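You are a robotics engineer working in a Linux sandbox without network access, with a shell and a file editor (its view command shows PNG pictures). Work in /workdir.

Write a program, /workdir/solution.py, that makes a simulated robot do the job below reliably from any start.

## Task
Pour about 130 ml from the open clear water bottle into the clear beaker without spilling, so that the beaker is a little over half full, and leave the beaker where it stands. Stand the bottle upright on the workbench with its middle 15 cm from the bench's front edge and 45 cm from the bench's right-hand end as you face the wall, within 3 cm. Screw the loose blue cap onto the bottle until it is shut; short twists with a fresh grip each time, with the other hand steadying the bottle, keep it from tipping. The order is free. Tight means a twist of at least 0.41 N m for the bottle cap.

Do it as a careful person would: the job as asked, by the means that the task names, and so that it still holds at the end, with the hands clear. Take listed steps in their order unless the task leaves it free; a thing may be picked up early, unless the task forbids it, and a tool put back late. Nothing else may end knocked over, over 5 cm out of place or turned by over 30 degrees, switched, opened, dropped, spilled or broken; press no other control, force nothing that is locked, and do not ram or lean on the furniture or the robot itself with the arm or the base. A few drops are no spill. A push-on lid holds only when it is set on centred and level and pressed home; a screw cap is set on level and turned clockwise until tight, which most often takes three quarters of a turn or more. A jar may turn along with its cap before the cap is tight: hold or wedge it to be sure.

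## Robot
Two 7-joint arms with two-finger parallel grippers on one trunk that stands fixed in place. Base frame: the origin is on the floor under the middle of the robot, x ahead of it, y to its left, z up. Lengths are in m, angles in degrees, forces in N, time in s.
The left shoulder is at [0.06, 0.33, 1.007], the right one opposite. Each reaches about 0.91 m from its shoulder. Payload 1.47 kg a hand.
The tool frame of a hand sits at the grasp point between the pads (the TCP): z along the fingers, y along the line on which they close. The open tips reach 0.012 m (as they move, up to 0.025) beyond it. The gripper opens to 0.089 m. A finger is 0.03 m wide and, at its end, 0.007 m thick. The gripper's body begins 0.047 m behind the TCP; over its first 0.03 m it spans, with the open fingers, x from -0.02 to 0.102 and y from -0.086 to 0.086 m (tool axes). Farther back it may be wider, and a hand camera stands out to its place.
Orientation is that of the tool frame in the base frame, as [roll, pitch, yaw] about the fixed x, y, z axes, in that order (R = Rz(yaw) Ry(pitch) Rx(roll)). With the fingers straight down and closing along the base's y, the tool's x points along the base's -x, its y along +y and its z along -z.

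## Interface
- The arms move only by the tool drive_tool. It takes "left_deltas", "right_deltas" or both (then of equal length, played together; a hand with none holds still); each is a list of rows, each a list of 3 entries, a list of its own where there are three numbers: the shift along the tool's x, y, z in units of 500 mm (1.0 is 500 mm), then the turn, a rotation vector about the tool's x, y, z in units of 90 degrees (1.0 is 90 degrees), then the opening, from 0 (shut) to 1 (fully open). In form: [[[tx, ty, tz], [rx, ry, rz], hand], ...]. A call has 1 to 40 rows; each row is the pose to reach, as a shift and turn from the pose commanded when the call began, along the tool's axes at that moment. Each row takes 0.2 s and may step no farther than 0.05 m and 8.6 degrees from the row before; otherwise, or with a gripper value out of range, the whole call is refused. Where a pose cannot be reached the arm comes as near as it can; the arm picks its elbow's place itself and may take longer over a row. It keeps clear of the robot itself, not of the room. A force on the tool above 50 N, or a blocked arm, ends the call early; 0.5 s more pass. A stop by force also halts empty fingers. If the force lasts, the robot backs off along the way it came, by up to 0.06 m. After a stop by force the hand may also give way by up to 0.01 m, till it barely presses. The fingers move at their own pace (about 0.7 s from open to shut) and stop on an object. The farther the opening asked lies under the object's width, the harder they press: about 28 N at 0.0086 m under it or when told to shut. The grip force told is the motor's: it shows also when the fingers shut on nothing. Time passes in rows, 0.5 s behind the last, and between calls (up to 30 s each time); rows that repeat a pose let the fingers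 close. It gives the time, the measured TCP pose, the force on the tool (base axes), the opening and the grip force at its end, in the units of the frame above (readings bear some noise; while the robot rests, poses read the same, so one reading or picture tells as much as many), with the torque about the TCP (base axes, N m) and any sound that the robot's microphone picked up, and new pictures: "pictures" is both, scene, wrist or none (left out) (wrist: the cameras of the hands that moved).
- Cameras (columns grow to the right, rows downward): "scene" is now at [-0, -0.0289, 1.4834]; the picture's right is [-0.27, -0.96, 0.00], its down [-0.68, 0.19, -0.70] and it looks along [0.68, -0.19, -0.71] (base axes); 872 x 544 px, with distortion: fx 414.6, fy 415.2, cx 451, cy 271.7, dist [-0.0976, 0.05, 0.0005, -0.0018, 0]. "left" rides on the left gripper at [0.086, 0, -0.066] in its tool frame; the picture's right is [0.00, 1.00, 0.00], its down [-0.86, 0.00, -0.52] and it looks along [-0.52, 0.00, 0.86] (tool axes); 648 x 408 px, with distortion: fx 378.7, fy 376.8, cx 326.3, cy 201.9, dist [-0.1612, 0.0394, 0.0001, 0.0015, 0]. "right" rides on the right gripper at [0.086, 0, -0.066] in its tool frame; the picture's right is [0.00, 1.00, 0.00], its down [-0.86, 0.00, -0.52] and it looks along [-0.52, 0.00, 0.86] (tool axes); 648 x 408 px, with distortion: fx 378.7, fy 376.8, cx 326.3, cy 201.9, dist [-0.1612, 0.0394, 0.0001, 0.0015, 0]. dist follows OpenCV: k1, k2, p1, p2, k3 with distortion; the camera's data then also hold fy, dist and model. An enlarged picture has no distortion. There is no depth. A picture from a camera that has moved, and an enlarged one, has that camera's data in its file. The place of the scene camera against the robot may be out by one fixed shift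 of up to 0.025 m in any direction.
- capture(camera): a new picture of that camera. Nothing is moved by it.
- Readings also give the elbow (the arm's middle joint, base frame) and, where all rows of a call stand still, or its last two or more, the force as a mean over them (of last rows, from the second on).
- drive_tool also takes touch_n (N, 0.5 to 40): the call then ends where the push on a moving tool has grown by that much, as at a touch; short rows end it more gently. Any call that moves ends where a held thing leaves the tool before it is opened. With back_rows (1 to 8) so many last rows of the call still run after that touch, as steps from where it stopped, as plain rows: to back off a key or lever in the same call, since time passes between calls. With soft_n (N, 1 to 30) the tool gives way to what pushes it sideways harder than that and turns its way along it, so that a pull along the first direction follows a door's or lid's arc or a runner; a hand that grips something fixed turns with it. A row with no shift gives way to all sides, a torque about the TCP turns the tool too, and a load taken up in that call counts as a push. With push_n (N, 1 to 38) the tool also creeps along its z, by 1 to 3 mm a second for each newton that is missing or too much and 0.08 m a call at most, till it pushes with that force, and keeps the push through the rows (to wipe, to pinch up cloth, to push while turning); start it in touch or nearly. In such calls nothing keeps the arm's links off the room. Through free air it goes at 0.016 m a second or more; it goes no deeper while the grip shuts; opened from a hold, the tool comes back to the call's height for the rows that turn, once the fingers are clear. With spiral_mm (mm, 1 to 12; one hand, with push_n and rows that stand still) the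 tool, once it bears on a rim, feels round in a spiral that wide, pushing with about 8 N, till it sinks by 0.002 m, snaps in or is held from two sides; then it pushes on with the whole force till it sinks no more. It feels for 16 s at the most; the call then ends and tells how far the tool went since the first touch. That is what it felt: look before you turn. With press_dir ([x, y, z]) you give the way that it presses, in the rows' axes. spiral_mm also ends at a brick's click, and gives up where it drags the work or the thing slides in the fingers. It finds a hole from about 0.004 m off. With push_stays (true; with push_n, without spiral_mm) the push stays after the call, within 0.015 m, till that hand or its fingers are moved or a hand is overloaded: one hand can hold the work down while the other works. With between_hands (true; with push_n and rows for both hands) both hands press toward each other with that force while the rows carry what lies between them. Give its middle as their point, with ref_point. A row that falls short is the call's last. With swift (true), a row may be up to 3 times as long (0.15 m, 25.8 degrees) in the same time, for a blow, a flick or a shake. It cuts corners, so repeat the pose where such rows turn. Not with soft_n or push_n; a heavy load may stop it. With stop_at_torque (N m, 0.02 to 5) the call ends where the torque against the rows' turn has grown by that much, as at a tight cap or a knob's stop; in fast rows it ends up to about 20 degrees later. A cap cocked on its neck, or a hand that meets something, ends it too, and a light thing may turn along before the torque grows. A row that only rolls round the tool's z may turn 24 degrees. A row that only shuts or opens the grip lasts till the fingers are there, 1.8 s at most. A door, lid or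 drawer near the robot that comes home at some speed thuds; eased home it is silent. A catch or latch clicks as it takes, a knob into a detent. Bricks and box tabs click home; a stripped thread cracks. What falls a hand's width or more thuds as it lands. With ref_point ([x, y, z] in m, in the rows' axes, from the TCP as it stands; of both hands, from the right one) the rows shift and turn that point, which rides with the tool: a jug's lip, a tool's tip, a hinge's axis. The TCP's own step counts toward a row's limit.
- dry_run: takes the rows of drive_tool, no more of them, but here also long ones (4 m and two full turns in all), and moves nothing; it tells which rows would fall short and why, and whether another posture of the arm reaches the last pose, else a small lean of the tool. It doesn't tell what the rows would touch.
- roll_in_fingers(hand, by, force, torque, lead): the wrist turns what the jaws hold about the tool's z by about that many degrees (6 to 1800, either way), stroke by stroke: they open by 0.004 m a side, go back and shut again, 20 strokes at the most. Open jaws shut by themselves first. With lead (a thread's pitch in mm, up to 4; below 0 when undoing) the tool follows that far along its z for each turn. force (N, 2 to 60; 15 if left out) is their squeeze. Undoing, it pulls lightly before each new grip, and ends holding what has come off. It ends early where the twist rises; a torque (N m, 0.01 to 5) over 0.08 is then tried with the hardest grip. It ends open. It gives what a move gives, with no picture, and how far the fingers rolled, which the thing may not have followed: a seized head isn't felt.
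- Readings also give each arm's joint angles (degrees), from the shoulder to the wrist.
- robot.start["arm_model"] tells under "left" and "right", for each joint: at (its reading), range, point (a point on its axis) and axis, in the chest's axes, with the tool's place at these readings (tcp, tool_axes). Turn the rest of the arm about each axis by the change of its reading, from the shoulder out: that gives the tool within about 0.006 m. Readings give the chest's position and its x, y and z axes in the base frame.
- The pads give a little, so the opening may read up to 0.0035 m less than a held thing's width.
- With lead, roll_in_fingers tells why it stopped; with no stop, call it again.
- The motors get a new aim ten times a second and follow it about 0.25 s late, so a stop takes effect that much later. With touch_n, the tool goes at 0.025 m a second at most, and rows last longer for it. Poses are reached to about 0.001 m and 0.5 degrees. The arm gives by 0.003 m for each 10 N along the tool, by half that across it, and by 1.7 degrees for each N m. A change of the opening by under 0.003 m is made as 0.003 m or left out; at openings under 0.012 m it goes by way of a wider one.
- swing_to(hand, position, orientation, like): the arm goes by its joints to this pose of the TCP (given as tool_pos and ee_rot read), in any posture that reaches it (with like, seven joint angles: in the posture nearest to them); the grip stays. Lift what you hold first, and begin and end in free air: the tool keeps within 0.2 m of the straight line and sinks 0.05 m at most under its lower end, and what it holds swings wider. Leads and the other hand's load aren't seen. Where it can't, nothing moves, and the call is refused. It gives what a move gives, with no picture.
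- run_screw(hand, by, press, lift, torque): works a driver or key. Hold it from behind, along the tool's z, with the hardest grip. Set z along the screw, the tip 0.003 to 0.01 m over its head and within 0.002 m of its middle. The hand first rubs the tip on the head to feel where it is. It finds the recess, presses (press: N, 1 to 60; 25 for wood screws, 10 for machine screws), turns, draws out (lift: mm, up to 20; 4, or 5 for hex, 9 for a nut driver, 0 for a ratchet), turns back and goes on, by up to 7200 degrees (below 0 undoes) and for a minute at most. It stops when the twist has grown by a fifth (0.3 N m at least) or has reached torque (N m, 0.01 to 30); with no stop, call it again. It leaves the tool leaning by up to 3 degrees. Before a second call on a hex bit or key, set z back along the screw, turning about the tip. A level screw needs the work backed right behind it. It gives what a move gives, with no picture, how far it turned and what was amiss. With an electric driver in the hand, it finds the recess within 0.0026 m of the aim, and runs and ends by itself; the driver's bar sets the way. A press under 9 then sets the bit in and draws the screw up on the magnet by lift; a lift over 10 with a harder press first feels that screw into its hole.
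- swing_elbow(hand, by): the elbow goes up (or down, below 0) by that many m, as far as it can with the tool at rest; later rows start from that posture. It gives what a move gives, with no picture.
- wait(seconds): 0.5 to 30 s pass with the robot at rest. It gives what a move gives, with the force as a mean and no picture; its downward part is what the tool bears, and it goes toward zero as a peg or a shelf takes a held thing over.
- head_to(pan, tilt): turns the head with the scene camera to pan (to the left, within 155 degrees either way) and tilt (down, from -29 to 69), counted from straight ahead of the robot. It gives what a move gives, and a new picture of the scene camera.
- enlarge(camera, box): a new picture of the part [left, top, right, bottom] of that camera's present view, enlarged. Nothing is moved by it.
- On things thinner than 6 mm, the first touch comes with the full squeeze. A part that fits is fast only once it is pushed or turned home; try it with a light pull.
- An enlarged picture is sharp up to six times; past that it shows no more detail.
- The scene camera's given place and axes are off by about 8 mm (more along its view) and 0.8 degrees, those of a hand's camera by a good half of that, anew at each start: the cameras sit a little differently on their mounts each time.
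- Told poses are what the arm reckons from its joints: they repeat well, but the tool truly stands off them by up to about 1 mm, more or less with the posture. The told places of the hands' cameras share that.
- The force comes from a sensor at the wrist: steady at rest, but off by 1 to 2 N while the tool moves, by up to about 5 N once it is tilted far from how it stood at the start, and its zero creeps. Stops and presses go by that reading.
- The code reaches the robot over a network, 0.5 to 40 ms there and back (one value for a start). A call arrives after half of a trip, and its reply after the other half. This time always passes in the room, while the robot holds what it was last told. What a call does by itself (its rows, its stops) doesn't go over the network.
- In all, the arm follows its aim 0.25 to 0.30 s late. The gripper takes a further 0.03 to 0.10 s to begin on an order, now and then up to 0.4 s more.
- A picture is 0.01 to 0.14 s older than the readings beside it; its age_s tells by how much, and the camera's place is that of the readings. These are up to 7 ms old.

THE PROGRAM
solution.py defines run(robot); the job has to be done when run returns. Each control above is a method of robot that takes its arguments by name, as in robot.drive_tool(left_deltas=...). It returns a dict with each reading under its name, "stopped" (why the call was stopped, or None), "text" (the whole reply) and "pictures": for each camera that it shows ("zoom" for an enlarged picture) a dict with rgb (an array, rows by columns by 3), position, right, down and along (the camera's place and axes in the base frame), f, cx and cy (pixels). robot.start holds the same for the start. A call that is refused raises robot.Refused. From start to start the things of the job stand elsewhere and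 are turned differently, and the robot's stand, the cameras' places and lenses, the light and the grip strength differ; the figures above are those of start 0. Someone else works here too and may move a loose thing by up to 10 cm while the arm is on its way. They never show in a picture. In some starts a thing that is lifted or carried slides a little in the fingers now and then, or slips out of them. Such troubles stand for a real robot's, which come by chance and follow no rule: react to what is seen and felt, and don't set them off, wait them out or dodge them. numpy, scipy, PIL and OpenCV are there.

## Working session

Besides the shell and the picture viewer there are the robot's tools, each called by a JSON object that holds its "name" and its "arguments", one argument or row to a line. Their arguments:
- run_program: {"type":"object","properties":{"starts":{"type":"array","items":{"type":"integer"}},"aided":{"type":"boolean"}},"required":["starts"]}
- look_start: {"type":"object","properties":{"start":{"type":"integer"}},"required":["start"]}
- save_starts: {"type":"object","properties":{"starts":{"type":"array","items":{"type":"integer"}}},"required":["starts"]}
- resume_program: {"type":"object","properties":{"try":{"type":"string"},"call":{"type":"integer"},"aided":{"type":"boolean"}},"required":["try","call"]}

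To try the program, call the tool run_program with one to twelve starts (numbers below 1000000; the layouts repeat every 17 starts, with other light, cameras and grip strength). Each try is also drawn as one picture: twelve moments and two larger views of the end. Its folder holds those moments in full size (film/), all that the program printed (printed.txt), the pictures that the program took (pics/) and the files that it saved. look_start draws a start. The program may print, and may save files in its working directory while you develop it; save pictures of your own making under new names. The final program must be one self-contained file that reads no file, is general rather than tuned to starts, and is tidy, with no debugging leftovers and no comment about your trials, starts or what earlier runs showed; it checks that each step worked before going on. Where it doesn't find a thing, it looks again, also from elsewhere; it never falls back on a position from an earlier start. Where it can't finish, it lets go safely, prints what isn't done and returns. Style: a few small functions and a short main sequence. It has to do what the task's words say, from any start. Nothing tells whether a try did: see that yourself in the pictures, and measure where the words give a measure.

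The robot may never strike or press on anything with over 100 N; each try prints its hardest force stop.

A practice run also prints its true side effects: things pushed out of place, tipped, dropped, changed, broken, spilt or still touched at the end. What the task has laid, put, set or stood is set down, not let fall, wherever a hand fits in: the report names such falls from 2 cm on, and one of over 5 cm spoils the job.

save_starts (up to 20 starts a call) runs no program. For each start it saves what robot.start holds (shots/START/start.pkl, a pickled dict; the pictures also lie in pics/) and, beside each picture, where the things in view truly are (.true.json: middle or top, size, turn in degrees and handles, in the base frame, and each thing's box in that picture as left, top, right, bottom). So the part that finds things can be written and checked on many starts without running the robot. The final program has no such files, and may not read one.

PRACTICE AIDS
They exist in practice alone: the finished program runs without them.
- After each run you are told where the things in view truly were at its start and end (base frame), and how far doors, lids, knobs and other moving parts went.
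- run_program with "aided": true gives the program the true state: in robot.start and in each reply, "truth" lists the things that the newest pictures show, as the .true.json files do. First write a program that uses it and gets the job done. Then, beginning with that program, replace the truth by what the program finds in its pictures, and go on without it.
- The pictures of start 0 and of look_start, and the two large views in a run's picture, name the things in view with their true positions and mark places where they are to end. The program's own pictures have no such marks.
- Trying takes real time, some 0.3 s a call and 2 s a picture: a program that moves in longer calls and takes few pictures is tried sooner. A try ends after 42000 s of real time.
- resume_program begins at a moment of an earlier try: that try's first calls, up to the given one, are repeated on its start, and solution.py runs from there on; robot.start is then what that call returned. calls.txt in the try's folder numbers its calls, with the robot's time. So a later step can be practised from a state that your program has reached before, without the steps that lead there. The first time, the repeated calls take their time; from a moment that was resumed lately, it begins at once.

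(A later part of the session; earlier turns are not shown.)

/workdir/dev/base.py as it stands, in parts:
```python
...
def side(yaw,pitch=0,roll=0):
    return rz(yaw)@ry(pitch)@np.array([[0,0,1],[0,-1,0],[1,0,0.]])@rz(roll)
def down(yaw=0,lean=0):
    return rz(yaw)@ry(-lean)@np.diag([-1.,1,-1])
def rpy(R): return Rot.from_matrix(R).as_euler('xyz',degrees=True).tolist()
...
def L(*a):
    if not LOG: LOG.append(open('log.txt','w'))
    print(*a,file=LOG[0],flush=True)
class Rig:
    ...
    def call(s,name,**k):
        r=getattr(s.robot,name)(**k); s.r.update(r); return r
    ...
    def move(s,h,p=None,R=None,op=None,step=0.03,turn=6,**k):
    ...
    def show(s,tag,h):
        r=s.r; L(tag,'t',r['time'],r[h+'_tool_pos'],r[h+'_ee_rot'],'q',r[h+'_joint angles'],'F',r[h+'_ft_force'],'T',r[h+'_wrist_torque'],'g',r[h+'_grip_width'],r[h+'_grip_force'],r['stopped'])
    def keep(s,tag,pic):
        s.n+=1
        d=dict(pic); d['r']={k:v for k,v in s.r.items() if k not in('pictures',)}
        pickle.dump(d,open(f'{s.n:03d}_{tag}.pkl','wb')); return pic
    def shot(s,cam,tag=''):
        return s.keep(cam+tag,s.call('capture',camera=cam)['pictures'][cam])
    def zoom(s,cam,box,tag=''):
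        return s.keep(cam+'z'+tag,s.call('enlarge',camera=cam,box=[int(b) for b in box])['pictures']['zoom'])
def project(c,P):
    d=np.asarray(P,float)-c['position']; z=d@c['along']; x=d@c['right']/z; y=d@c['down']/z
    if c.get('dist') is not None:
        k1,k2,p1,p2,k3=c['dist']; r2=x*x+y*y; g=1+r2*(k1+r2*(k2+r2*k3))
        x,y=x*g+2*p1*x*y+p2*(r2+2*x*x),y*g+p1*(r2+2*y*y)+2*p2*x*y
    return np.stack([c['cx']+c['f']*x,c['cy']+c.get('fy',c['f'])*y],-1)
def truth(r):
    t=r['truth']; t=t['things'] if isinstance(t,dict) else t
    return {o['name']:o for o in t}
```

```bash
cd /workdir/runs/004_start3; cut -c1-520 log.txt; cat > /workdir/dev/mont.py <<'EOF'
import cv2,numpy as np,pickle,glob,sys,os
d=sys.argv[1]; keys=sys.argv[2].split(','); cols=int(sys.argv[3]) if len(sys.argv)>3 else 3; W=int(sys.argv[4]) if len(sys.argv)>4 else 400
ims=[]
for k in keys:
    for f in sorted(glob.glob(f'{d}/{k}*.pkl')):
        im=cv2.resize(pickle.load(open(f,'rb'))['rgb'][:,:,::-1],(W,W*5//8),interpolation=cv2.INTER_AREA); cv2.putText(im,os.path.basename(f)[:-4],(5,16),0,0.5,(0,255,255),1); ims.append(im)
while len(ims)%cols: ims.append(ims[0]*0)
cv2.imwrite('/workdir/view/a.png',np.vstack([np.hstack(ims[i:i+cols]) for i in range(0,len(ims),cols)]))
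EOF
python3 /workdir/dev/mont.py . 008,009,011,012,014,015,016,018,021,023,024 3 420; ls *.pkl | tr '\n' ' '
```

```text
swing t 8.4 [0.4501, -0.2996, 1.1197] [-122.0, -90.0, -73.1] q [12.0, -53.7, 2.4, 165.2, -122.7, 34.5, 130.3] F [-0.2, 0.2, 0.1] T [0.0, -0.01, -0.03] g 0.0887 0.0 None
cal t 10.5 [0.5006, 0.3499, 1.0999] [179.9, 15.0, 155.0] q [83.1, -53.4, -56.0, 114.1, -44.7, 84.8, -172.1] F [0.3, -0.5, 0.6] T [0.06, 0.04, 0.0] g 0.0887 0.0 None
cal t 14.2 [0.5497, 0.1508, 1.1501] [-179.8, 10.0, -139.9] q [144.6, -17.7, -105.7, 79.1, -26.7, 93.1, -104.3] F [-0.5, -0.6, -0.1] T [0.06, -0.09, -0.01] g 0.0887 0.2 None
cal t 16.4 [0.5858, 0.1163, 1.1502] [179.0, 24.1, -118.5] q [175.2, -44.2, -95.2, 54.9, -72.5, 121.3, -73.2] F [-0.4, -0.4, 0.1] T [0.05, -0.04, 0.0] g 0.0887 0.0 None
cal t 19.6 [0.5998, 0.2998, 1.1014] [179.8, 35.1, -170.2] q [108.0, -65.7, -59.1, 115.0, -85.2, 88.1, -119.1] F [0.0, -0.4, 0.2] T [0.06, 0.01, 0.05] g 0.0887 0.1 None
cal t 22.3 [0.55, 0.2499, 1.0998] [-179.9, -9.8, 179.8] q [138.1, -56.5, -73.5, 71.9, -52.9, 120.5, -135.5] F [0.0, 0.1, 0.0] T [-0.02, -0.02, 0.0] g 0.0887 0.1 None
{'stopped': None, 'text': 'left hand would fall short: row 1, 2 (row 1: joint 1 at its end (1 is at the shoulder); short by 0.005 m and 0.0 degrees; no clear posture reaches the last pose from here)', 'left hand would fall short': 'row 1, 2 (row 1: joint 1 at its end (1 is at the shoulder); short by 0.005 m and 0.0 degrees; no clear posture reaches the last pose from here)', 'truth': [{'name': 'water bottle', 'centre': [0.612, -0.022, 0.944], 'size': [0.066, 0.066, 0.188], 'yaw': -17.0, 'tilt': 0, 'foot_top_z': [0.
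{'stopped': None, 'text': 'every row is in reach', 'every row is in reach': '', 'truth': [{'name': 'water bottle', 'centre': [0.612, -0.022, 0.944], 'size': [0.066, 0.066, 0.188], 'yaw': -17.0, 'tilt': 0, 'foot_top_z': [0.85, 1.038]}, {'name': 'beaker', 'centre': [0.608, -0.163, 0.893], 'size': [0.068, 0.066, 0.085], 'yaw': -117.0, 'tilt': 0, 'foot_top_z': [0.85, 0.935]}, {'name': 'workbench', 'centre': [0.95, 0.6, 0.425], 'size': [1.98, 0.8, 0.85], 'yaw': -90.0, 'tilt': 0, 'foot_top_z': [0.0, 0.85]}, {'name': 'bot
set t 38.5 [0.6099, 0.1305, 0.9427] [73.1, -90.0, 131.7] q [26.6, 33.0, 20.7, 110.0, -157.3, 57.3, 155.3] F [0.2, 0.2, -0.8] T [0.06, -0.08, -0.03] g 0.0629 27.7 stopped in row 7 (right hand): the force on the tool changed by as much as was asked; the commanded pose now lies on the row's line, as far along as the tool got
steady t 42.2 [0.6096, 0.1295, 0.9251] [-127.2, -90.0, -27.9] q [26.8, 35.1, 20.5, 110.1, -158.4, 59.3, 156.1] F [-0.7, -0.5, 0.3] T [0.04, -0.03, 0.0] g 0.0629 28.6 None
touch t 52.4 [0.6903, 0.1795, 0.8724] [-180.0, 0.2, -180.0] q [152.7, -75.0, -92.0, 70.8, -75.4, 92.9, -136.4] F [-0.4, -0.1, 0.3] T [0.03, -0.03, 0.0] g 0.0527 0.0 stopped in row 20 (left hand): the force on the tool changed by as much as was asked; the commanded pose now lies on the row's line, as far along as the tool got
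capgrip t 56.2 [0.6898, 0.1796, 0.8757] [180.0, -0.2, -180.0] q [153.2, -74.8, -91.9, 69.9, -74.9, 93.6, -136.7] F [-0.1, -0.5, 0.3] T [0.07, -0.02, -0.01] g 0.0335 27.8 None
hover t 60.3 [0.6102, 0.1305, 1.0848] [-179.8, 0.3, -180.0] q [157.9, -54.5, -85.1, 62.5, -59.3, 108.9, -132.7] F [-0.1, 0.1, 0.0] T [-0.01, -0.03, 0.0] g 0.0335 27.8 None
[{'name': 'water bottle', 'centre': [0.61, 0.13, 0.944], 'size': [0.066, 0.066, 0.188], 'yaw': -3.0, 'tilt': 0, 'foot_top_z': [0.85, 1.038]}, {'name': 'beaker', 'centre': [0.608, -0.163, 0.893], 'size': [0.068, 0.066, 0.085], 'yaw': -117.0, 'tilt': 0, 'foot_top_z': [0.85, 0.935]}, {'name': 'workbench', 'centre': [0.95, 0.6, 0.425], 'size': [1.98, 0.8, 0.85], 'yaw': -90.0, 'tilt': 0, 'foot_top_z': [0.0, 0.85]}, {'name': 'bottle cap', 'centre': [0.61, 0.13, 1.067], 'size': [0.034, 0.034, 0.016], 'yaw': -90.0, 'tilt':
on t 64.5 [0.6095, 0.1298, 1.0636] [-179.8, 0.2, 179.9] q [155.2, -56.0, -84.7, 67.6, -59.4, 106.2, -131.2] F [-0.1, 0.2, 0.3] T [-0.01, -0.04, 0.01] g 0.0335 28.2 stopped in row 18 (left hand): the force on the tool changed by as much as was asked; the commanded pose now lies on the row's line, as far along as the tool got
 t 64.5 [0.6097, 0.1295, 0.925] [36.6, -90.0, 168.2] q [26.8, 35.1, 20.5, 110.1, -158.4, 59.4, 156.2] F [-0.2, -0.2, 0.0] T [0.05, -0.05, -0.01] g 0.0629 28.2 None
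roll t 99.1 [0.6102, 0.13, 1.0616] [179.6, 0.1, -29.4] q [156.2, -43.5, -103.2, 68.7, -42.1, 96.7, 12.9] F [-0.1, -0.3, -0.6] T [0.06, -0.03, -0.01] g 0.0499 0.1 the twist at the wrist rose to the torque asked for
 t 99.1 [0.6096, 0.1295, 0.9251] [-133.9, -90.0, -21.2] q [26.7, 35.1, 20.5, 110.1, -158.4, 59.3, 156.2] F [-0.3, -0.1, 0.4] T [0.02, -0.02, -0.03] g 0.0629 27.8 the twist at the wrist rose to the torque asked for
['fingers rolled: 253.0', 'strokes: 4', 'stopped: the twist at the wrist rose to the torque asked for']
['left_mean force', 'right_mean force', 'fingers rolled', 'strokes']
roll t 111.0 [0.6106, 0.1298, 1.0626] [179.7, -0.1, -33.8] q [156.1, -44.0, -102.2, 68.6, -42.9, 97.0, 8.9] F [-0.3, -0.2, 0.1] T [0.04, -0.06, -0.01] g 0.0493 0.1 the twist at the wrist rose to the torque asked for
 t 111.0 [0.6097, 0.1295, 0.9251] [48.8, -89.9, 156.1] q [26.7, 35.1, 20.5, 110.1, -158.4, 59.4, 156.1] F [-0.2, -0.4, 0.4] T [0.02, -0.06, -0.03] g 0.0629 27.2 the twist at the wrist rose to the torque asked for
['fingers rolled: 1.0', 'strokes: 2', 'stopped: the twist at the wrist rose to the torque asked for']
['left_mean force', 'right_mean force', 'fingers rolled', 'strokes']
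001_leftcal.pkl 002_rightcal.pkl 003_leftcal.pkl 004_leftcal.pkl 005_leftcal.pkl 006_leftcal.pkl 007_leftcal.pkl 008_right.pkl 009_leftcal.pkl 010_left.pkl 011_left.pkl 012_left.pkl 013_left.pkl 014_left.pkl 015_scene.pkl 016_left.pkl 017_left.pkl 018_scene.pkl 019_scenez.pkl 020_left.pkl 021_left.pkl 022_right.pkl 023_rightz.pkl 
```

View /workdir/view/a.png

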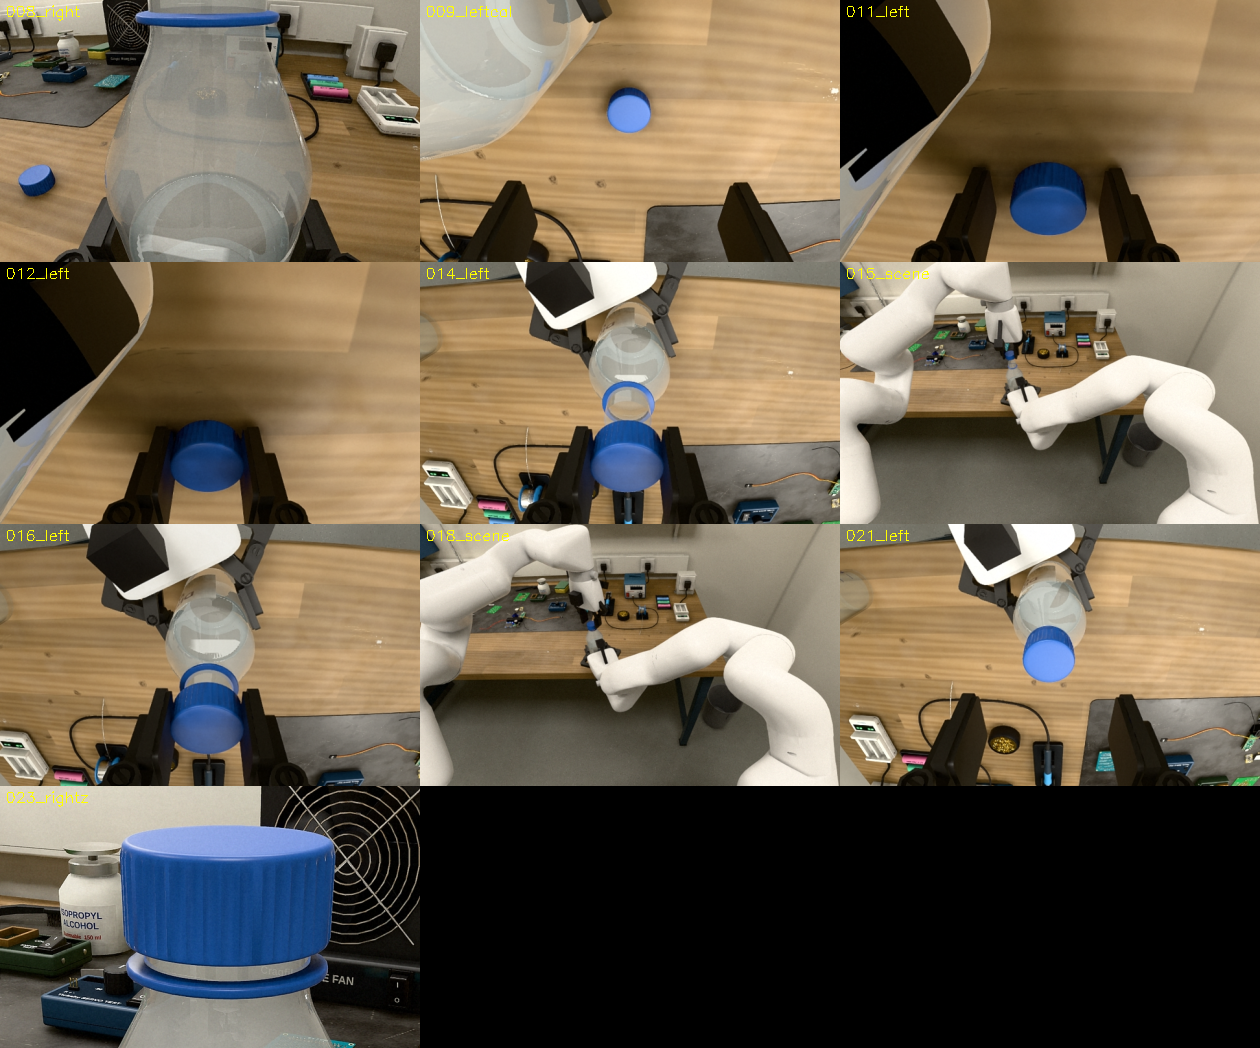

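```bash
cd /workdir; cat dev/base.py > solution.py; cat >> solution.py <<'EOF'
def run(robot):
    g=Rig(robot); T=truth(robot.start)
    w=np.array(T['workbench']['centre']); front=w[0]-0.4; end=w[1]-0.99; L(front,end)
    g.shot('left','cal'); g.shot('right','cal0')
    g.call('swing_to',hand='right',position=[0.42,-0.38,1.12],orientation=rpy(side(-25)),like=[20,-10,5,150,-140,45,140]); g.show('swing','right'); g.shot('right','cal0')
    g.call('swing_to',hand='left',position=[0.45,0.33,1.2],orientation=rpy(down(-80)),like=[0,10,0,90,0,80,100]); g.show('swing','left'); g.shot('left','cal')
    c=g.keep('scene',g.call('head_to',pan=0,tilt=42)['pictures']['scene'])
    uv=project(c,[[0.42,-0.5,0.85],[0.42,0.45,0.85],[0.95,0.45,1.0]]); g.zoom('scene',[uv[1,0],uv[2,1],uv[0,0],uv[0,1]])
    for yaw,lean,p in ((-80,0,[0.55,0.2,1.2]),(-30,20,[0.6,0.3,1.1]),(-70,30,[0.65,0.3,1.1]),(-130,10,[0.65,0.25,1.1]),(-180,0,[0.7,0.3,1.0]),(-100,-10,[0.68,0.25,1.05])):
        g.move('left',p,down(yaw,lean)); g.show('cal','left'); g.shot('left','cal')
    cap=np.array([front+0.14,end+0.57,0.85])
    for h in (0.12,0.06):
        g.move('left',cap+[0,0,h],down(-90)); g.show('cap','left'); g.shot('left','cal')
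    g.move('left',[front+0.06,0.13,1.10],down(-90)); g.show('spot','left'); g.shot('left','cal')
    g.move('left',[0.45,0.33,1.2],down(-80))
    for yaw,pitch,roll,p in ((0,0,0,[0.5,-0.1,1.1]),(10,10,-50,[0.55,0.0,1.12]),(-10,20,-100,[0.6,-0.1,1.15]),(10,30,-20,[0.6,0.05,1.12]),(-25,0,-10,[0.55,0.05,1.1])):
        g.move('right',p,side(yaw,pitch,roll)); g.show('cal','right'); g.shot('right','cal')
EOF
```

```text
(no output)
```

{"name": "run_program", "arguments": {
  "starts": [21,25,29],
  "aided": true
}}

```text
start 21: the program ran to its end; ended at 58 s after 37 calls; force stops 0; side effects: none; picture: runs/005_start21/film.png
truly, at the start (base frame, m): water bottle middle [0.637, 0.009, 0.944], turned 95.0 degrees; beaker middle [0.827, -0.184, 0.893], turned -106.0 degrees; workbench middle [1.0, 0.7, 0.425], turned -90.0 degrees
truly, at the end (base frame, m): water bottle middle [0.637, 0.009, 0.944], turned 95.0 degrees; beaker middle [0.827, -0.184, 0.893], turned -106.0 degrees; workbench middle [1.0, 0.7, 0.425], turned -90.0 degrees; bottle cap middle [0.74, 0.28, 0.858], turned -90.0 degrees; solder wire middle [0.938, 0.048, 0.876]
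truly, parts that move: solder spool turns from 0 (shut) to 360 (open) degrees: -0 at the start, -0 to -0 on the way, -0 at the end; servo tester switch turns from -12 (shut) to 12 (open) degrees: -12 at the start, -12 to -12 on the way, -12 at the end

start 25: the program ran to its end; ended at 58 s after 37 calls; force stops 0; side effects: none; picture: runs/005_start25/film.png
truly, at the start (base frame, m): water bottle middle [0.711, 0.081, 0.944], turned -55.0 degrees; beaker middle [0.597, 0.008, 0.893], turned -131.0 degrees; workbench middle [0.95, 0.7, 0.425], turned -90.0 degrees
truly, at the end (base frame, m): water bottle middle [0.711, 0.081, 0.944], turned -55.0 degrees; beaker middle [0.597, 0.008, 0.893], turned -131.0 degrees; workbench middle [0.95, 0.7, 0.425], turned -90.0 degrees; bottle cap middle [0.69, 0.28, 0.858], turned -90.0 degrees; solder wire middle [0.888, 0.048, 0.876]; solder spool middle [0.92, 0.045, 0.888], turned to -0.0 degrees (shut 0.0, open 360.0); iron cord middle [0.902, 0.068, 0.857]; brass tip cleaner middle [0.91, 0.14, 0.863], turned -90.0 degrees; solder reel stand middle [0.92, 0.045, 0.874], turned -90.0 degrees
truly, parts that move: solder spool turns from 0 (shut) to 360 (open) degrees: -0 at the start, -0 to -0 on the way, -0 at the end; servo tester switch turns from -12 (shut) to 12 (open) degrees: -12 at the start, -12 to -12 on the way, -12 at the end; servo tester dial turns from -90 (shut) to 90 (open) degrees: 0 at the start, 0 to 0 on the way, 0 at the end

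start 29: the program ran to its end; ended at 57 s after 37 calls; force stops 0; side effects: none; picture: runs/005_start29/film.png
truly, at the start (base frame, m): water bottle middle [0.592, -0.069, 0.944], turned 151.0 degrees; beaker middle [0.603, -0.229, 0.893], turned -138.0 degrees; workbench middle [0.95, 0.6, 0.425], turned -90.0 degrees
truly, at the end (base frame, m): water bottle middle [0.592, -0.069, 0.944], turned 151.0 degrees; beaker middle [0.603, -0.229, 0.893], turned -138.0 degrees; workbench middle [0.95, 0.6, 0.425], turned -90.0 degrees; bottle cap middle [0.69, 0.18, 0.858], turned -90.0 degrees; solder wire middle [0.888, -0.052, 0.876]; brass tip cleaner middle [0.91, 0.04, 0.863], turned -90.0 degrees; iron cord middle [0.902, -0.032, 0.857]; solder spool middle [0.92, -0.055, 0.888], turned to -0.0 degrees (shut 0.0, open 360.0)
truly, parts that move: encoder knob turns from 0 (shut) to 360 (open) degrees: 0 at the start, 0 to 0 on the way, 0 at the end; servo tester switch turns from -12 (shut) to 12 (open) degrees: -12 at the start, -12 to -12 on the way, -12 at the end; servo tester dial turns from -90 (shut) to 90 (open) degrees: 0 at the start, 0 to 0 on the way, 0 at the end; solder spool turns from 0 (shut) to 360 (open) degrees: -0 at the start, -0 to -0 on the way, -0 at the end
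```

```bash
cd /workdir/runs/005_start21; cut -d' ' -f1,4-17 log.txt | cut -c1-130; python3 /workdir/dev/mont.py . 003,004,006,007,008,013,015,016,017 3 420; cat > /workdir/dev/bundle.py <<'EOF'
import sys,glob,pickle,cv2,numpy as np,itertools,json
from scipy.spatial.transform import Rotation as Rot
from scipy.optimize import least_squares
np.set_printoptions(precision=2,suppress=True)
def bundle(d,h):
    P=[pickle.load(open(f,'rb')) for f in sorted(glob.glob(f'{d}/*_{h}cal.pkl'))]
    if h=='left': P=P[1:]
    sift=cv2.SIFT_create(3000,contrastThreshold=0.02); F=[]
    for c in P:
        k,de=sift.detectAndCompute(cv2.cvtColor(c['rgb'],cv2.COLOR_RGB2GRAY),None)
        K=np.array([[c['f'],0,c['cx']],[0,c['fy'],c['cy']],[0,0,1]])
        uv=np.array([x.pt for x in k])-0.25
        n=cv2.undistortPointsIter(uv[:,None],K,np.array(c['dist']),None,None,(3,50,1e-9))[:,0]
        F.append((np.c_[n,np.ones(len(n))],de,uv))
    I=[];J=[];A=[];B=[]
    for i,j in itertools.combinations(range(len(P)),2):
        for m,n in cv2.BFMatcher().knnMatch(F[i][1],F[j][1],k=2):
            if m.distance<0.7*n.distance and np.linalg.norm(F[i][2][m.queryIdx]-F[j][2][m.trainIdx])>5:
                I.append(i);J.append(j);A.append(F[i][0][m.queryIdx]);B.append(F[j][0][m.trainIdx])
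    I,J,A,B=map(np.array,(I,J,A,B))
    Rs=np.array([Rot.from_matrix(np.c_[c['right'],c['down'],c['along']]).as_matrix() for c in P]); ps=np.array([c['position'] for c in P])
    def res(x):
        R=Rs@Rot.from_rotvec(x[3:],degrees=True).as_matrix(); p=ps+Rs@x[:3]/1000
        a=np.einsum('nij,nj->ni',R[I],A); b=np.einsum('nij,nj->ni',R[J],B); t=p[J]-p[I]
        a/=np.linalg.norm(a,axis=1)[:,None]; b/=np.linalg.norm(b,axis=1)[:,None]
        ta=np.cross(t,a); tb=np.cross(t,b)
        return 380*np.sum(ta*b,1)/np.sqrt((ta**2).sum(1)+(tb**2).sum(1))
    x=np.zeros(6)
    for s in (4,1,0.4): r=least_squares(res,x,loss='cauchy',f_scale=s); x=r.x
    e=res(x); ok=abs(e)<1.5; sd=np.sqrt(np.diag(np.linalg.inv(r.jac.T@r.jac)))*e[ok].std()
    print(d,h,len(e),ok.sum(),round(e[ok].std(),2),x,sd); return x.tolist()
if __name__=='__main__':
    out={}
    for d in sys.argv[1:]:
        for h in('left','right'): out[d+' '+h]=bundle(d,h)
    json.dump(out,open('/workdir/dev/mounts.json','w'))
EOF
cd /workdir; python3 dev/bundle.py runs/005_start21 runs/005_start25 runs/005_start29
```

```text
0.6
swing [0.4197, -0.3797, 1.1203] [-79.4, -89.8, -125.6] q [-15.5, -64.3, 11.0, 167.2, -126.9, 17.8, 138.7]
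swing [0.45, 0.3307, 1.2007] [179.9, -0.1, 100.0] q [-0.4, -11.6, 0.4, 90.4, -0.1, 101.1, 99.9]
cal [0.5506, 0.1992, 1.1995] [179.9, -0.1, 99.9] q [8.4, 14.5, 9.0, 59.7, -2.5, 105.9, 116.3]
cal [0.5988, 0.3007, 1.0997] [-179.7, 20.1, 150.2] q [-1.1, -2.0, 0.2, 103.3, 11.8, 61.8, 145.3]
cal [0.6502, 0.2999, 1.1002] [179.9, 30.0, 110.2] q [-7.5, 15.4, -0.7, 81.8, 30.2, 77.6, 96.8]
cal [0.6501, 0.2497, 1.0991] [-179.6, 10.1, 50.0] q [2.2, 40.4, 4.9, 36.6, 5.3, 109.1, 57.6]
cal [0.7004, 0.2994, 1.0004] [179.7, 0.0, 0.0] q [-2.8, 36.5, 9.1, 60.8, -5.2, 83.0, 5.2]
cal [0.6791, 0.2498, 1.0501] [179.7, -10.2, 80.0] q [14.5, 32.6, -5.3, 59.2, -7.3, 88.0, 90.3]
cap [0.7402, 0.28, 0.9703] [-179.8, -0.2, 89.9] q [5.7, 52.0, -3.9, 39.0, 2.9, 89.3, 93.2]
cap [0.74, 0.2796, 0.9099] [-179.9, 0.3, 89.9] q [6.2, 48.9, -4.0, 54.4, 3.4, 76.8, 92.7]
spot [0.658, 0.1301, 1.0972] [180.0, 0.0, 90.1] q [19.1, 47.1, -2.6, 25.7, 2.0, 107.3, 108.0]
cal [0.5006, -0.1003, 1.0996] [-82.8, -90.0, -97.3] q [-7.3, -29.6, 43.8, 145.5, -121.3, 36.3, 150.4]
cal [0.5494, -0.0001, 1.12] [102.7, -39.2, 92.1] q [-22.7, -13.8, 57.9, 124.1, -116.6, 23.9, 85.2]
cal [0.5995, -0.0994, 1.149] [110.7, 9.4, 83.4] q [-24.9, -12.8, 51.9, 119.9, -75.3, 30.2, -2.1]
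cal [0.6002, 0.0495, 1.1194] [149.0, -54.6, 46.3] q [-16.6, 12.2, 61.2, 105.4, -79.2, 35.6, 64.7]
cal [0.5492, 0.0501, 1.1009] [89.8, -79.8, 65.4] q [21.3, 29.7, 49.8, 101.5, -108.3, 103.1, 109.7]
runs/005_start21 left 2260 1055 0.61 [ 1.09 -4.7  -1.58  0.12 -0.1   0.38] [0.26 0.42 0.39 0.04 0.03 0.03]
runs/005_start21 right 1032 836 0.47 [-3.56 -1.56 -1.62  0.16  0.19 -0.39] [0.4  0.4  0.27 0.04 0.04 0.03]
runs/005_start25 left 1210 768 0.51 [ 1.52  2.03  0.55  0.17 -0.05 -0.35] [0.17 0.29 0.24 0.04 0.03 0.03]
runs/005_start25 right 899 777 0.47 [ 0.22  0.35  4.02  0.09  0.35 -0.07] [0.36 0.51 0.24 0.05 0.04 0.03]
runs/005_start29 left 2120 1460 0.51 [ 3.55  2.35 -1.87  0.21  0.05 -0.08] [0.15 0.18 0.18 0.02 0.02 0.02]
runs/005_start29 right 1365 1211 0.42 [ 3.59 -1.5   8.2   0.01  0.01 -0.14] [0.21 0.31 0.14 0.03 0.02 0.02]
```

View /workdir/view/a.png

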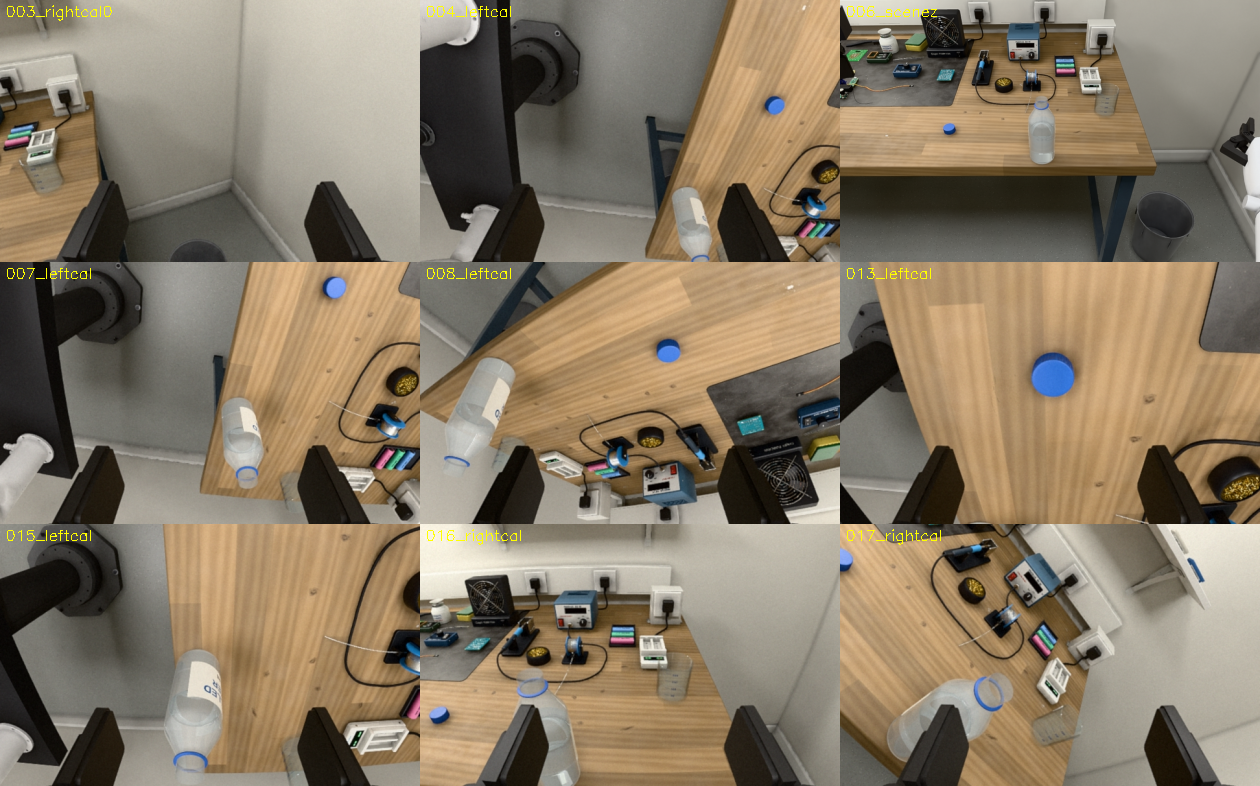

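```bash
cd /workdir; cat > dev/fingers_dev.py <<'EOF'
import sys,glob,pickle,cv2,numpy as np,json
sys.path.insert(0,'/workdir/dev')
from base import project
from scipy.spatial.transform import Rotation as Rot
M=json.load(open('/workdir/dev/mounts.json'))
def corr(c,x):
    R=np.c_[c['right'],c['down'],c['along']]; d=dict(c); d['position']=c['position']+R@np.array(x[:3])/1000
    d['right'],d['down'],d['along']=(R@Rot.from_rotvec(x[3:],degrees=True).as_matrix()).T; return d
rows=[]
for key,x in M.items():
    d,h=key.split(); P=[pickle.load(open(f,'rb')) for f in sorted(glob.glob(f'/workdir/{d}/*_{h}cal*.pkl'))]
    im=np.median([c['rgb'] for c in P],0).astype(np.float32)
    c=corr(P[3],x); r=c['r']; p=np.array(r[h+'_tool_pos']); R=Rot.from_euler('xyz',r[h+'_ee_rot'],degrees=True).as_matrix(); w=r[h+'_grip_width']/2
    t=[]
    for sg in(-1,1):
        # inner face plane y=w
        Z,X=np.meshgrid(np.arange(-0.022,0.018,0.0002),np.arange(0.02,-0.02,-0.0002))
        uv=project(c,p+np.stack([X,X*0+sg*w,Z],-1)@R.T).astype(np.float32)
        a=cv2.remap(im,uv[...,0],uv[...,1],cv2.INTER_CUBIC); a=(255*(a.clip(0,255)/255)**0.5).astype(np.uint8)[:,:,::-1].copy()
        cv2.rectangle(a,(-5,25),(170,175),(0,255,0),1)
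        Z,Y=np.meshgrid(np.arange(-0.022,0.018,0.0002),np.arange(0.015,-0.005,-0.0002))
        uv=project(c,p+np.stack([Y*0+0.015,sg*(w+Y),Z],-1)@R.T).astype(np.float32)
        b=cv2.remap(im,uv[...,0],uv[...,1],cv2.INTER_CUBIC); b=(255*(b.clip(0,255)/255)**0.5).astype(np.uint8)[:,:,::-1].copy()
        cv2.rectangle(b,(-5,40),(170,75),(0,255,0),1)
        t.append(np.vstack([b,a]))
    rows.append(np.vstack(t))
cv2.imwrite('/workdir/view/a.png',np.hstack(rows))
EOF
python3 dev/fingers_dev.py
```

```text
(no output)
```

View /workdir/view/a.png

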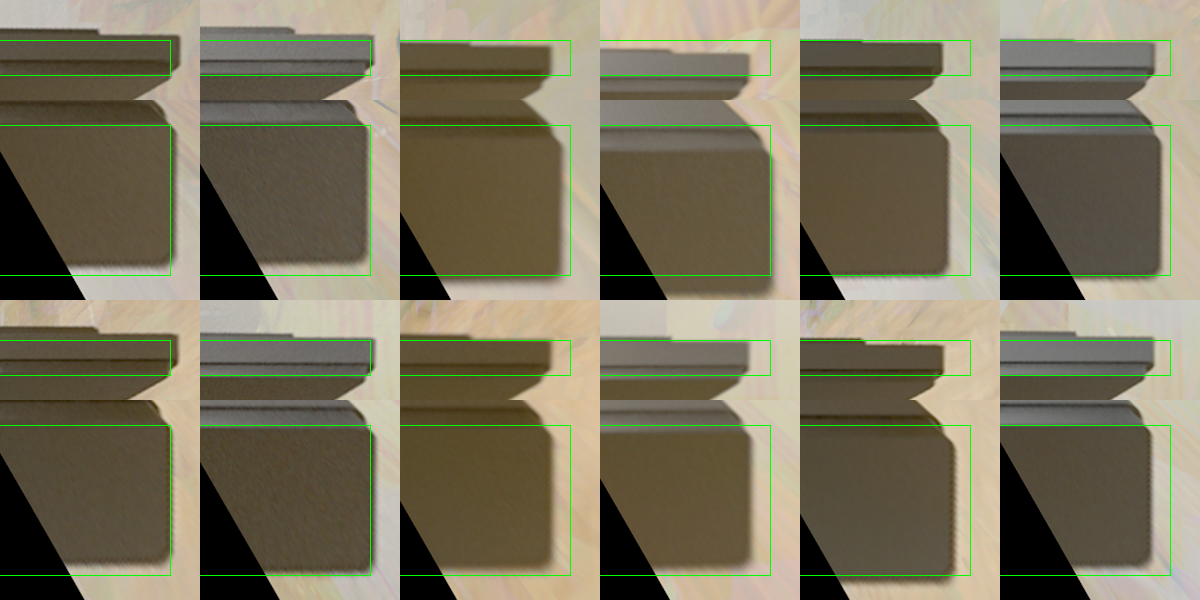

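```bash
cd /workdir; python3 - <<'EOF'
import pickle,numpy as np,glob
from scipy.spatial.transform import Rotation as Rot
np.set_printoptions(precision=1,suppress=True)
def rel(c,s,h):
    p=np.array(s[h+'_tool_pos']); R=Rot.from_euler('xyz',s[h+'_ee_rot'],degrees=True).as_matrix()
    return R.T@(c['position']-p)*1000
for i in range(0,17,2):
    s=pickle.load(open(f'shots/{i}/start.pkl','rb'))
    print(i,[(rel(s['pictures'][h],s,h),s['pictures'][h]['f'],s['pictures'][h]['cy']) for h in('left','right')],s['pictures']['scene']['f'])
for d in (21,25,29):
  for h in ('left','right'):
    P=[pickle.load(open(f,'rb')) for f in sorted(glob.glob(f'runs/005_start{d}/*_{h}cal*.pkl'))]
    print(d,h,P[0]['f'],*[rel(c,c['r'],h) for c in P[:6]])
EOF
python3 - <<'EOF'
import re
s=open('/workdir/dev/bundle.py').read()
s=s.replace("R=Rs@Rot.from_rotvec(x[3:],degrees=True).as_matrix(); p=ps+Rs@x[:3]/1000","e=x[10:].reshape(-1,6); R=Rs@Rot.from_rotvec(x[3:6]+e[:,3:]*0.06,degrees=True).as_matrix(); p=ps+Rs@x[:3]/1000+e[:,:3]*0.0004\n        def k(A):\n            r2=(A[:,:2]**2).sum(1,keepdims=True); return np.c_[A[:,:2]*(1+x[6]/100+x[7]/100*r2)+x[8:10]/380,A[:,2]]")
s=s.replace("R[I],A)","R[I],k(A))").replace("R[J],B)","R[J],k(B))")
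s=s.replace("return 380*np.sum(ta*b,1)/np.sqrt((ta**2).sum(1)+(tb**2).sum(1))","return np.r_[380*np.sum(ta*b,1)/np.sqrt((ta**2).sum(1)+(tb**2).sum(1)),x[10:]*0.25,x[6:10]*FREE]")
s=s.replace("x=np.zeros(6)","x=np.zeros(10+6*len(P))").replace("x,sd); return x.tolist()","x[:10],sd[:10],x[10:].std().round(2)); return x[:6].tolist()").replace("def bundle","import os; FREE=float(os.environ.get('FREE',0.01))\ndef bundle")
open('/workdir/dev/bundle.py','w').write(s)
EOF
python3 dev/bundle.py runs/005_start21 runs/005_start25 runs/005_start29
```

```text
0 [(array([ 85.9,   0.9, -66.5]), 378.7, 201.9), (array([ 86.2,  -1. , -66.3]), 378.7, 201.9)] 414.6
2 [(array([ 85.3,   0.8, -66.3]), 378.7, 201.9), (array([ 86.4,  -1.5, -66.2]), 378.7, 201.9)] 378.6
4 [(array([ 88. ,   0.4, -67.1]), 378.7, 201.9), (array([ 83.2,   1.4, -62. ]), 378.7, 201.9)] 423.0
6 [(array([ 87. ,   0.9, -66.6]), 378.7, 201.9), (array([ 85.2,  -0.1, -66.2]), 378.7, 201.9)] 353.5
8 [(array([ 86.3,  -1.3, -66.6]), 378.7, 201.9), (array([ 87.6,   0.8, -66.1]), 378.7, 201.9)] 487.2
10 [(array([ 85.6,   1. , -66.6]), 378.7, 201.9), (array([ 85.8,  -1.5, -66.2]), 378.7, 201.9)] 367.1
12 [(array([ 87.1,   0.5, -66.4]), 378.7, 201.9), (array([ 85.6,   0.2, -66.1]), 378.7, 201.9)] 388.2
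14 [(array([ 86.2,  -0.6, -66.6]), 378.7, 201.9), (array([ 87.7,   0.4, -65.9]), 378.7, 201.9)] 387.4
16 [(array([ 85.2,  -0.2, -66.7]), 378.7, 201.9), (array([ 87.4,  -1.3, -66.4]), 378.7, 201.9)] 342.9
21 left 378.7 [ 87.    0.8 -66.5] [ 86.8  -0.7 -66.5] [ 87.2  -0.5 -66.8] [ 86.9   0.1 -67. ] [ 87.3  -0.5 -66.8] [ 86.7  -1.  -66.6]
21 right 378.7 [ 85.7   0.3 -66.1] [ 86.4  -0.6 -65.2] [ 86.3   0.  -65.4] [ 86.9   0.1 -64.9] [ 86.9   0.4 -65.2] [ 87.4   0.1 -65.3]
25 left 378.7 [ 85.5  -0.2 -66.5] [ 86.3   1.5 -66.4] [ 85.8   1.3 -66.6] [ 85.3   0.5 -66.6] [ 85.6   1.4 -66.7] [ 87.2   1.2 -66.6]
25 right 378.7 [ 87.1  -1.4 -66.4] [ 86.4   1.3 -66.3] [ 86.8   0.9 -67.2] [ 85.3   1.2 -67.2] [ 85.1  -0.6 -66.4] [ 85.6   0.9 -67.2]
29 left 378.7 [ 85.6  -0.6 -66.7] [ 85.6   0.9 -66.8] [ 85.3   0.6 -66.6] [ 85.2  -0.4 -66.3] [ 85.1   0.6 -66.1] [ 86.3   1.4 -66.9]
29 right 378.7 [ 88.1  -0.7 -66.3] [ 86.3   1.  -67.1] [ 86.2   0.5 -67.6] [ 86.1   0.3 -67.7] [ 85.6  -0.6 -67.5] [ 85.7   0.  -67.3]
runs/005_start21 left 2324 2324 0.02 [-1540085.37   738675.28 -1599514.06       18.36       43.15       -4.85
     -100.         -0.          0.         -0.  ] [1742759.87 1340036.37 1761422.01      49.92      36.28     108.08
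       0.         0.         2.07       2.07] 0.01
runs/005_start21 right 1066 1066 0.03 [ 225611.09  106033.77 -133280.63      27.27     -55.51      -1.76
    -100.        -0.        -0.        -0.  ] [119786.64  89354.13  82783.65     37.65     18.61     62.88      0.
      0.        3.07      3.07] 0.04
runs/005_start25 left 1274 1274 0.03 [-1157973.12   815300.11 -1418462.59       24.39       37.77       -4.36
     -100.         -0.          0.         -0.  ] [1675352.04 1428474.56 1759203.58      53.78      46.53     125.64
       0.         0.         2.8        2.8 ] 0.01
runs/005_start25 right 933 933 0.03 [ 292422.44  133073.48 -174922.49      26.2      -55.55      -1.38
    -100.        -0.        -0.        -0.  ] [214227.19 159585.64 148792.64     51.       24.59     85.23      0.
      0.        3.28      3.28] 0.03
runs/005_start29 left 2184 2184 0.02 [-437378.27   58169.   -662376.79       4.3       33.39      -0.48
    -100.        -0.         0.         0.  ] [201289.14 163830.27 240893.64     16.35     11.9      41.38      0.
      0.        2.14      2.14] 0.03
runs/005_start29 right 1399 1399 0.03 [ 215218.49   99717.97 -127331.41      26.78     -55.64      -1.48
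    -100.        -0.        -0.        -0.  ] [95341.07 70226.66 65812.7     30.79    15.13    52.08     0.       0.
     2.68     2.68] 0.05
```

```bash
cd /workdir; python3 - <<'EOF'
import pickle,numpy as np,glob
from scipy.spatial.transform import Rotation as Rot
np.set_printoptions(precision=1,suppress=True,linewidth=250)
def rel(c,s,h):
    p=np.array(s[h+'_tool_pos']); R=Rot.from_euler('xyz',s[h+'_ee_rot'],degrees=True).as_matrix()
    return (c['position']-p-R@[0.0862,0,-0.0663])*1000
def ang(c,s,h):
    R=Rot.from_euler('xyz',s[h+'_ee_rot'],degrees=True).as_matrix(); Ct=np.c_[[0,1,0],[-0.8555,0,-0.5178],[-0.5178,0,0.8555]]
    return Rot.from_matrix(np.c_[c['right'],c['down'],c['along']]@(R@Ct).T).as_rotvec(degrees=True)*10
for d in (21,25,29):
  for h in ('left','right'):
    P=[pickle.load(open(f,'rb')) for f in sorted(glob.glob(f'runs/005_start{d}/*_{h}cal*.pkl'))]
    print(d,h,*[rel(c,c['r'],h) for c in P[:8]])
    if d==25: print('   ang*10',*[ang(c,c['r'],h) for c in P[:8]])
EOF
sed -i 's|return np.r_\[380\*np.sum|return np.r_[380/(1+x[6]/100)*np.sum|; s|x\[6:10\]\*FREE|x[6:10]*FREE*np.array([1,1,.3,.3])|' dev/bundle.py; for F in 0.3 100; do FREE=$F python3 dev/bundle.py runs/005_start21 runs/005_start25 runs/005_start29 | tr -s ' ' | cut -c6-; done
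```

```text
21 left [-0.8  0.8  0.2] [-0.8  0.4  0.1] [-0.7  0.9  0.5] [-0.8  0.5  0.4] [-0.9  1.  -0.1] [-0.4  1.1  0.2] [-0.4  0.4  0.2] [-0.6  0.9  0.4]
21 right [ 0.5  0.2 -0.1] [1.3 0.  0.2] [ 0.9 -0.   0.1] [1.3 0.7 0.2] [ 1.2  0.6 -0.1] [1.4 0.6 0.5] [1.1 0.5 0.5]
25 left [ 0.7 -0.1  0.2] [1.5 0.4 0.1] [ 1.3 -0.1  0.3] [0.9 0.  0.6] [1.4 0.2 0.6] [1.6 0.1 0.1] [ 1.6 -0.2  0.6] [1.1 0.1 0.4]
   ang*10 [-0.1  0.3  0.1] [-0.3 -0.1 -0.3] [ 0.1  0.3 -0.2] [-0.1  0.6  0.1] [0.4 0.2 0.2] [-0.3  0.   0. ] [-0.4 -0.5  0.3] [-0.3 -0.7  0.2]
25 right [-0.9 -1.4  0.1] [-0.5 -1.2  0.2] [-0.9 -0.9  0.6] [-0.5 -1.6  0.5] [-0.4 -1.1 -0.3] [-0.7 -1.2  0.2] [-0.6 -1.   0. ]
   ang*10 [-0.5  0.4  0.1] [-2.2 -0.5  0.1] [-0.6 -1.5  0.4] [-0.9 -0.2  1.2] [-1.4 -0.1  0.4] [-0.2 -0.6  0.2] [-0.5 -0.7  0.6]
29 left [ 0.6 -0.6  0.3] [ 1.  -0.4  0.5] [ 0.7 -0.8  0.3] [ 0.7 -0.8  0.4] [ 0.9 -0.7  0.4] [ 1.2 -0.7  0.6] [ 0.9 -1.   0.4] [ 1.2 -0.9 -0. ]
29 right [-1.9 -0.7  0. ] [-1.1 -0.5  0.1] [-1.3 -0.5  0. ] [-1.3 -0.5  0.4] [-1.4 -0.5 -0.1] [-1.  -0.4  0.1] [-1.3 -0.6  0.2]
005_start21 left 2324 2323 0.01 [ 3.23e+12 -1.95e+13 2.54e+13 3.76e+01 6.25e+00 -6.45e-02 4.35e+05
e-04 -8.12e-04 -1.66e-03] [1.94e+15 1.17e+16 1.52e+16 2.51e-01 3.28e-01 4.88e-01 9.00e+03 2.53e-02
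e-02 8.45e-02] 0.0
005_start21 right 1066 878 0.44 [-3.33 -1.02 -0.98 0.29 0.11 -0.25 0.2 -0.04 0.87 0.5 ] [0.89 1.19 2.33 0.19 0.16 0.24 0.45 0.3 0.83 1.04] 0.74
005_start25 left 1274 821 0.49 [ 2.86 2.86 -2.77 -0.22 -0.28 -0.48 -0.36 0.17 0.67 -1.46] [0.85 1.44 1.89 0.19 0.16 0.19 0.32 0.21 0.69 1.03] 34.99
005_start25 right 933 816 0.44 [ 2.37 1.25 12.08 -0.03 0.32 -0.39 1.22 0.2 0.78 -0.52] [1.08 1.17 2.71 0.17 0.16 0.21 0.46 0.29 0.92 0.91] 3.21
005_start29 left 2184 1528 0.4 [ 3.38 1.35 -0.49 0.19 0.08 -0.09 0.15 0.03 0.13 0.78] [0.74 0.96 1.3 0.13 0.13 0.14 0.17 0.11 0.33 0.59] 4.6
005_start29 right 1399 1242 0.45 [-1.44 -6.7 9.75 0.05 0.41 0.24 0.72 0.4 0.05 3.36] [1.36 1.26 2.67 0.2 0.18 0.28 0.53 0.34 0.76 0.97] 7.72
005_start21 left 2324 2321 0.01 [-1.25e+10 3.69e+10 -4.47e+10 3.57e+01 4.70e+00 1.36e+01 3.32e+05
7e-07 -2.29e-07 2.72e-07] [1.34e+13 3.95e+13 4.78e+13 2.21e-01 1.94e-01 3.68e-01 4.38e+03 8.30e-05
e-04 2.77e-04] 488.53
005_start21 right 1066 876 0.46 [-3.3 -1.18 -1.75 0.23 0.2 -0.2 0. -0. 0. 0. ] [1.04 1.21 2.28 0.13 0.13 0.28 0. 0. 0.02 0.02] 6.13
005_start25 left 1274 834 0.48 [ 2.33 1.46 0.5 0.06 -0.12 -0.42 0. 0. 0. 0. ] [0.72 1.36 1.56 0.11 0.13 0.15 0. 0. 0.02 0.02] 10.48
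005_start25 right 933 814 0.43 [-0.35 0.2 5.64 -0.08 0.24 -0.06 0. -0. 0. 0. ] [1.11 1.24 2.1 0.15 0.14 0.27 0. 0. 0.01 0.01] 2.28
005_start29 left 2184 1525 0.41 [ 3.7 1.78 -0.85 0.16 0.03 -0.03 0. 0. 0. 0. ] [0.71 0.96 1.32 0.1 0.13 0.14 0. 0. 0.01 0.01] 4.61
005_start29 right 1399 1240 0.47 [-7.65 -6.86 12.28 0.09 0.67 1.32 0. -0. 0. 0. ] [1.06 1.11 2.15 0.13 0.17 0.28 0. 0. 0.02 0.02] 6.69
```

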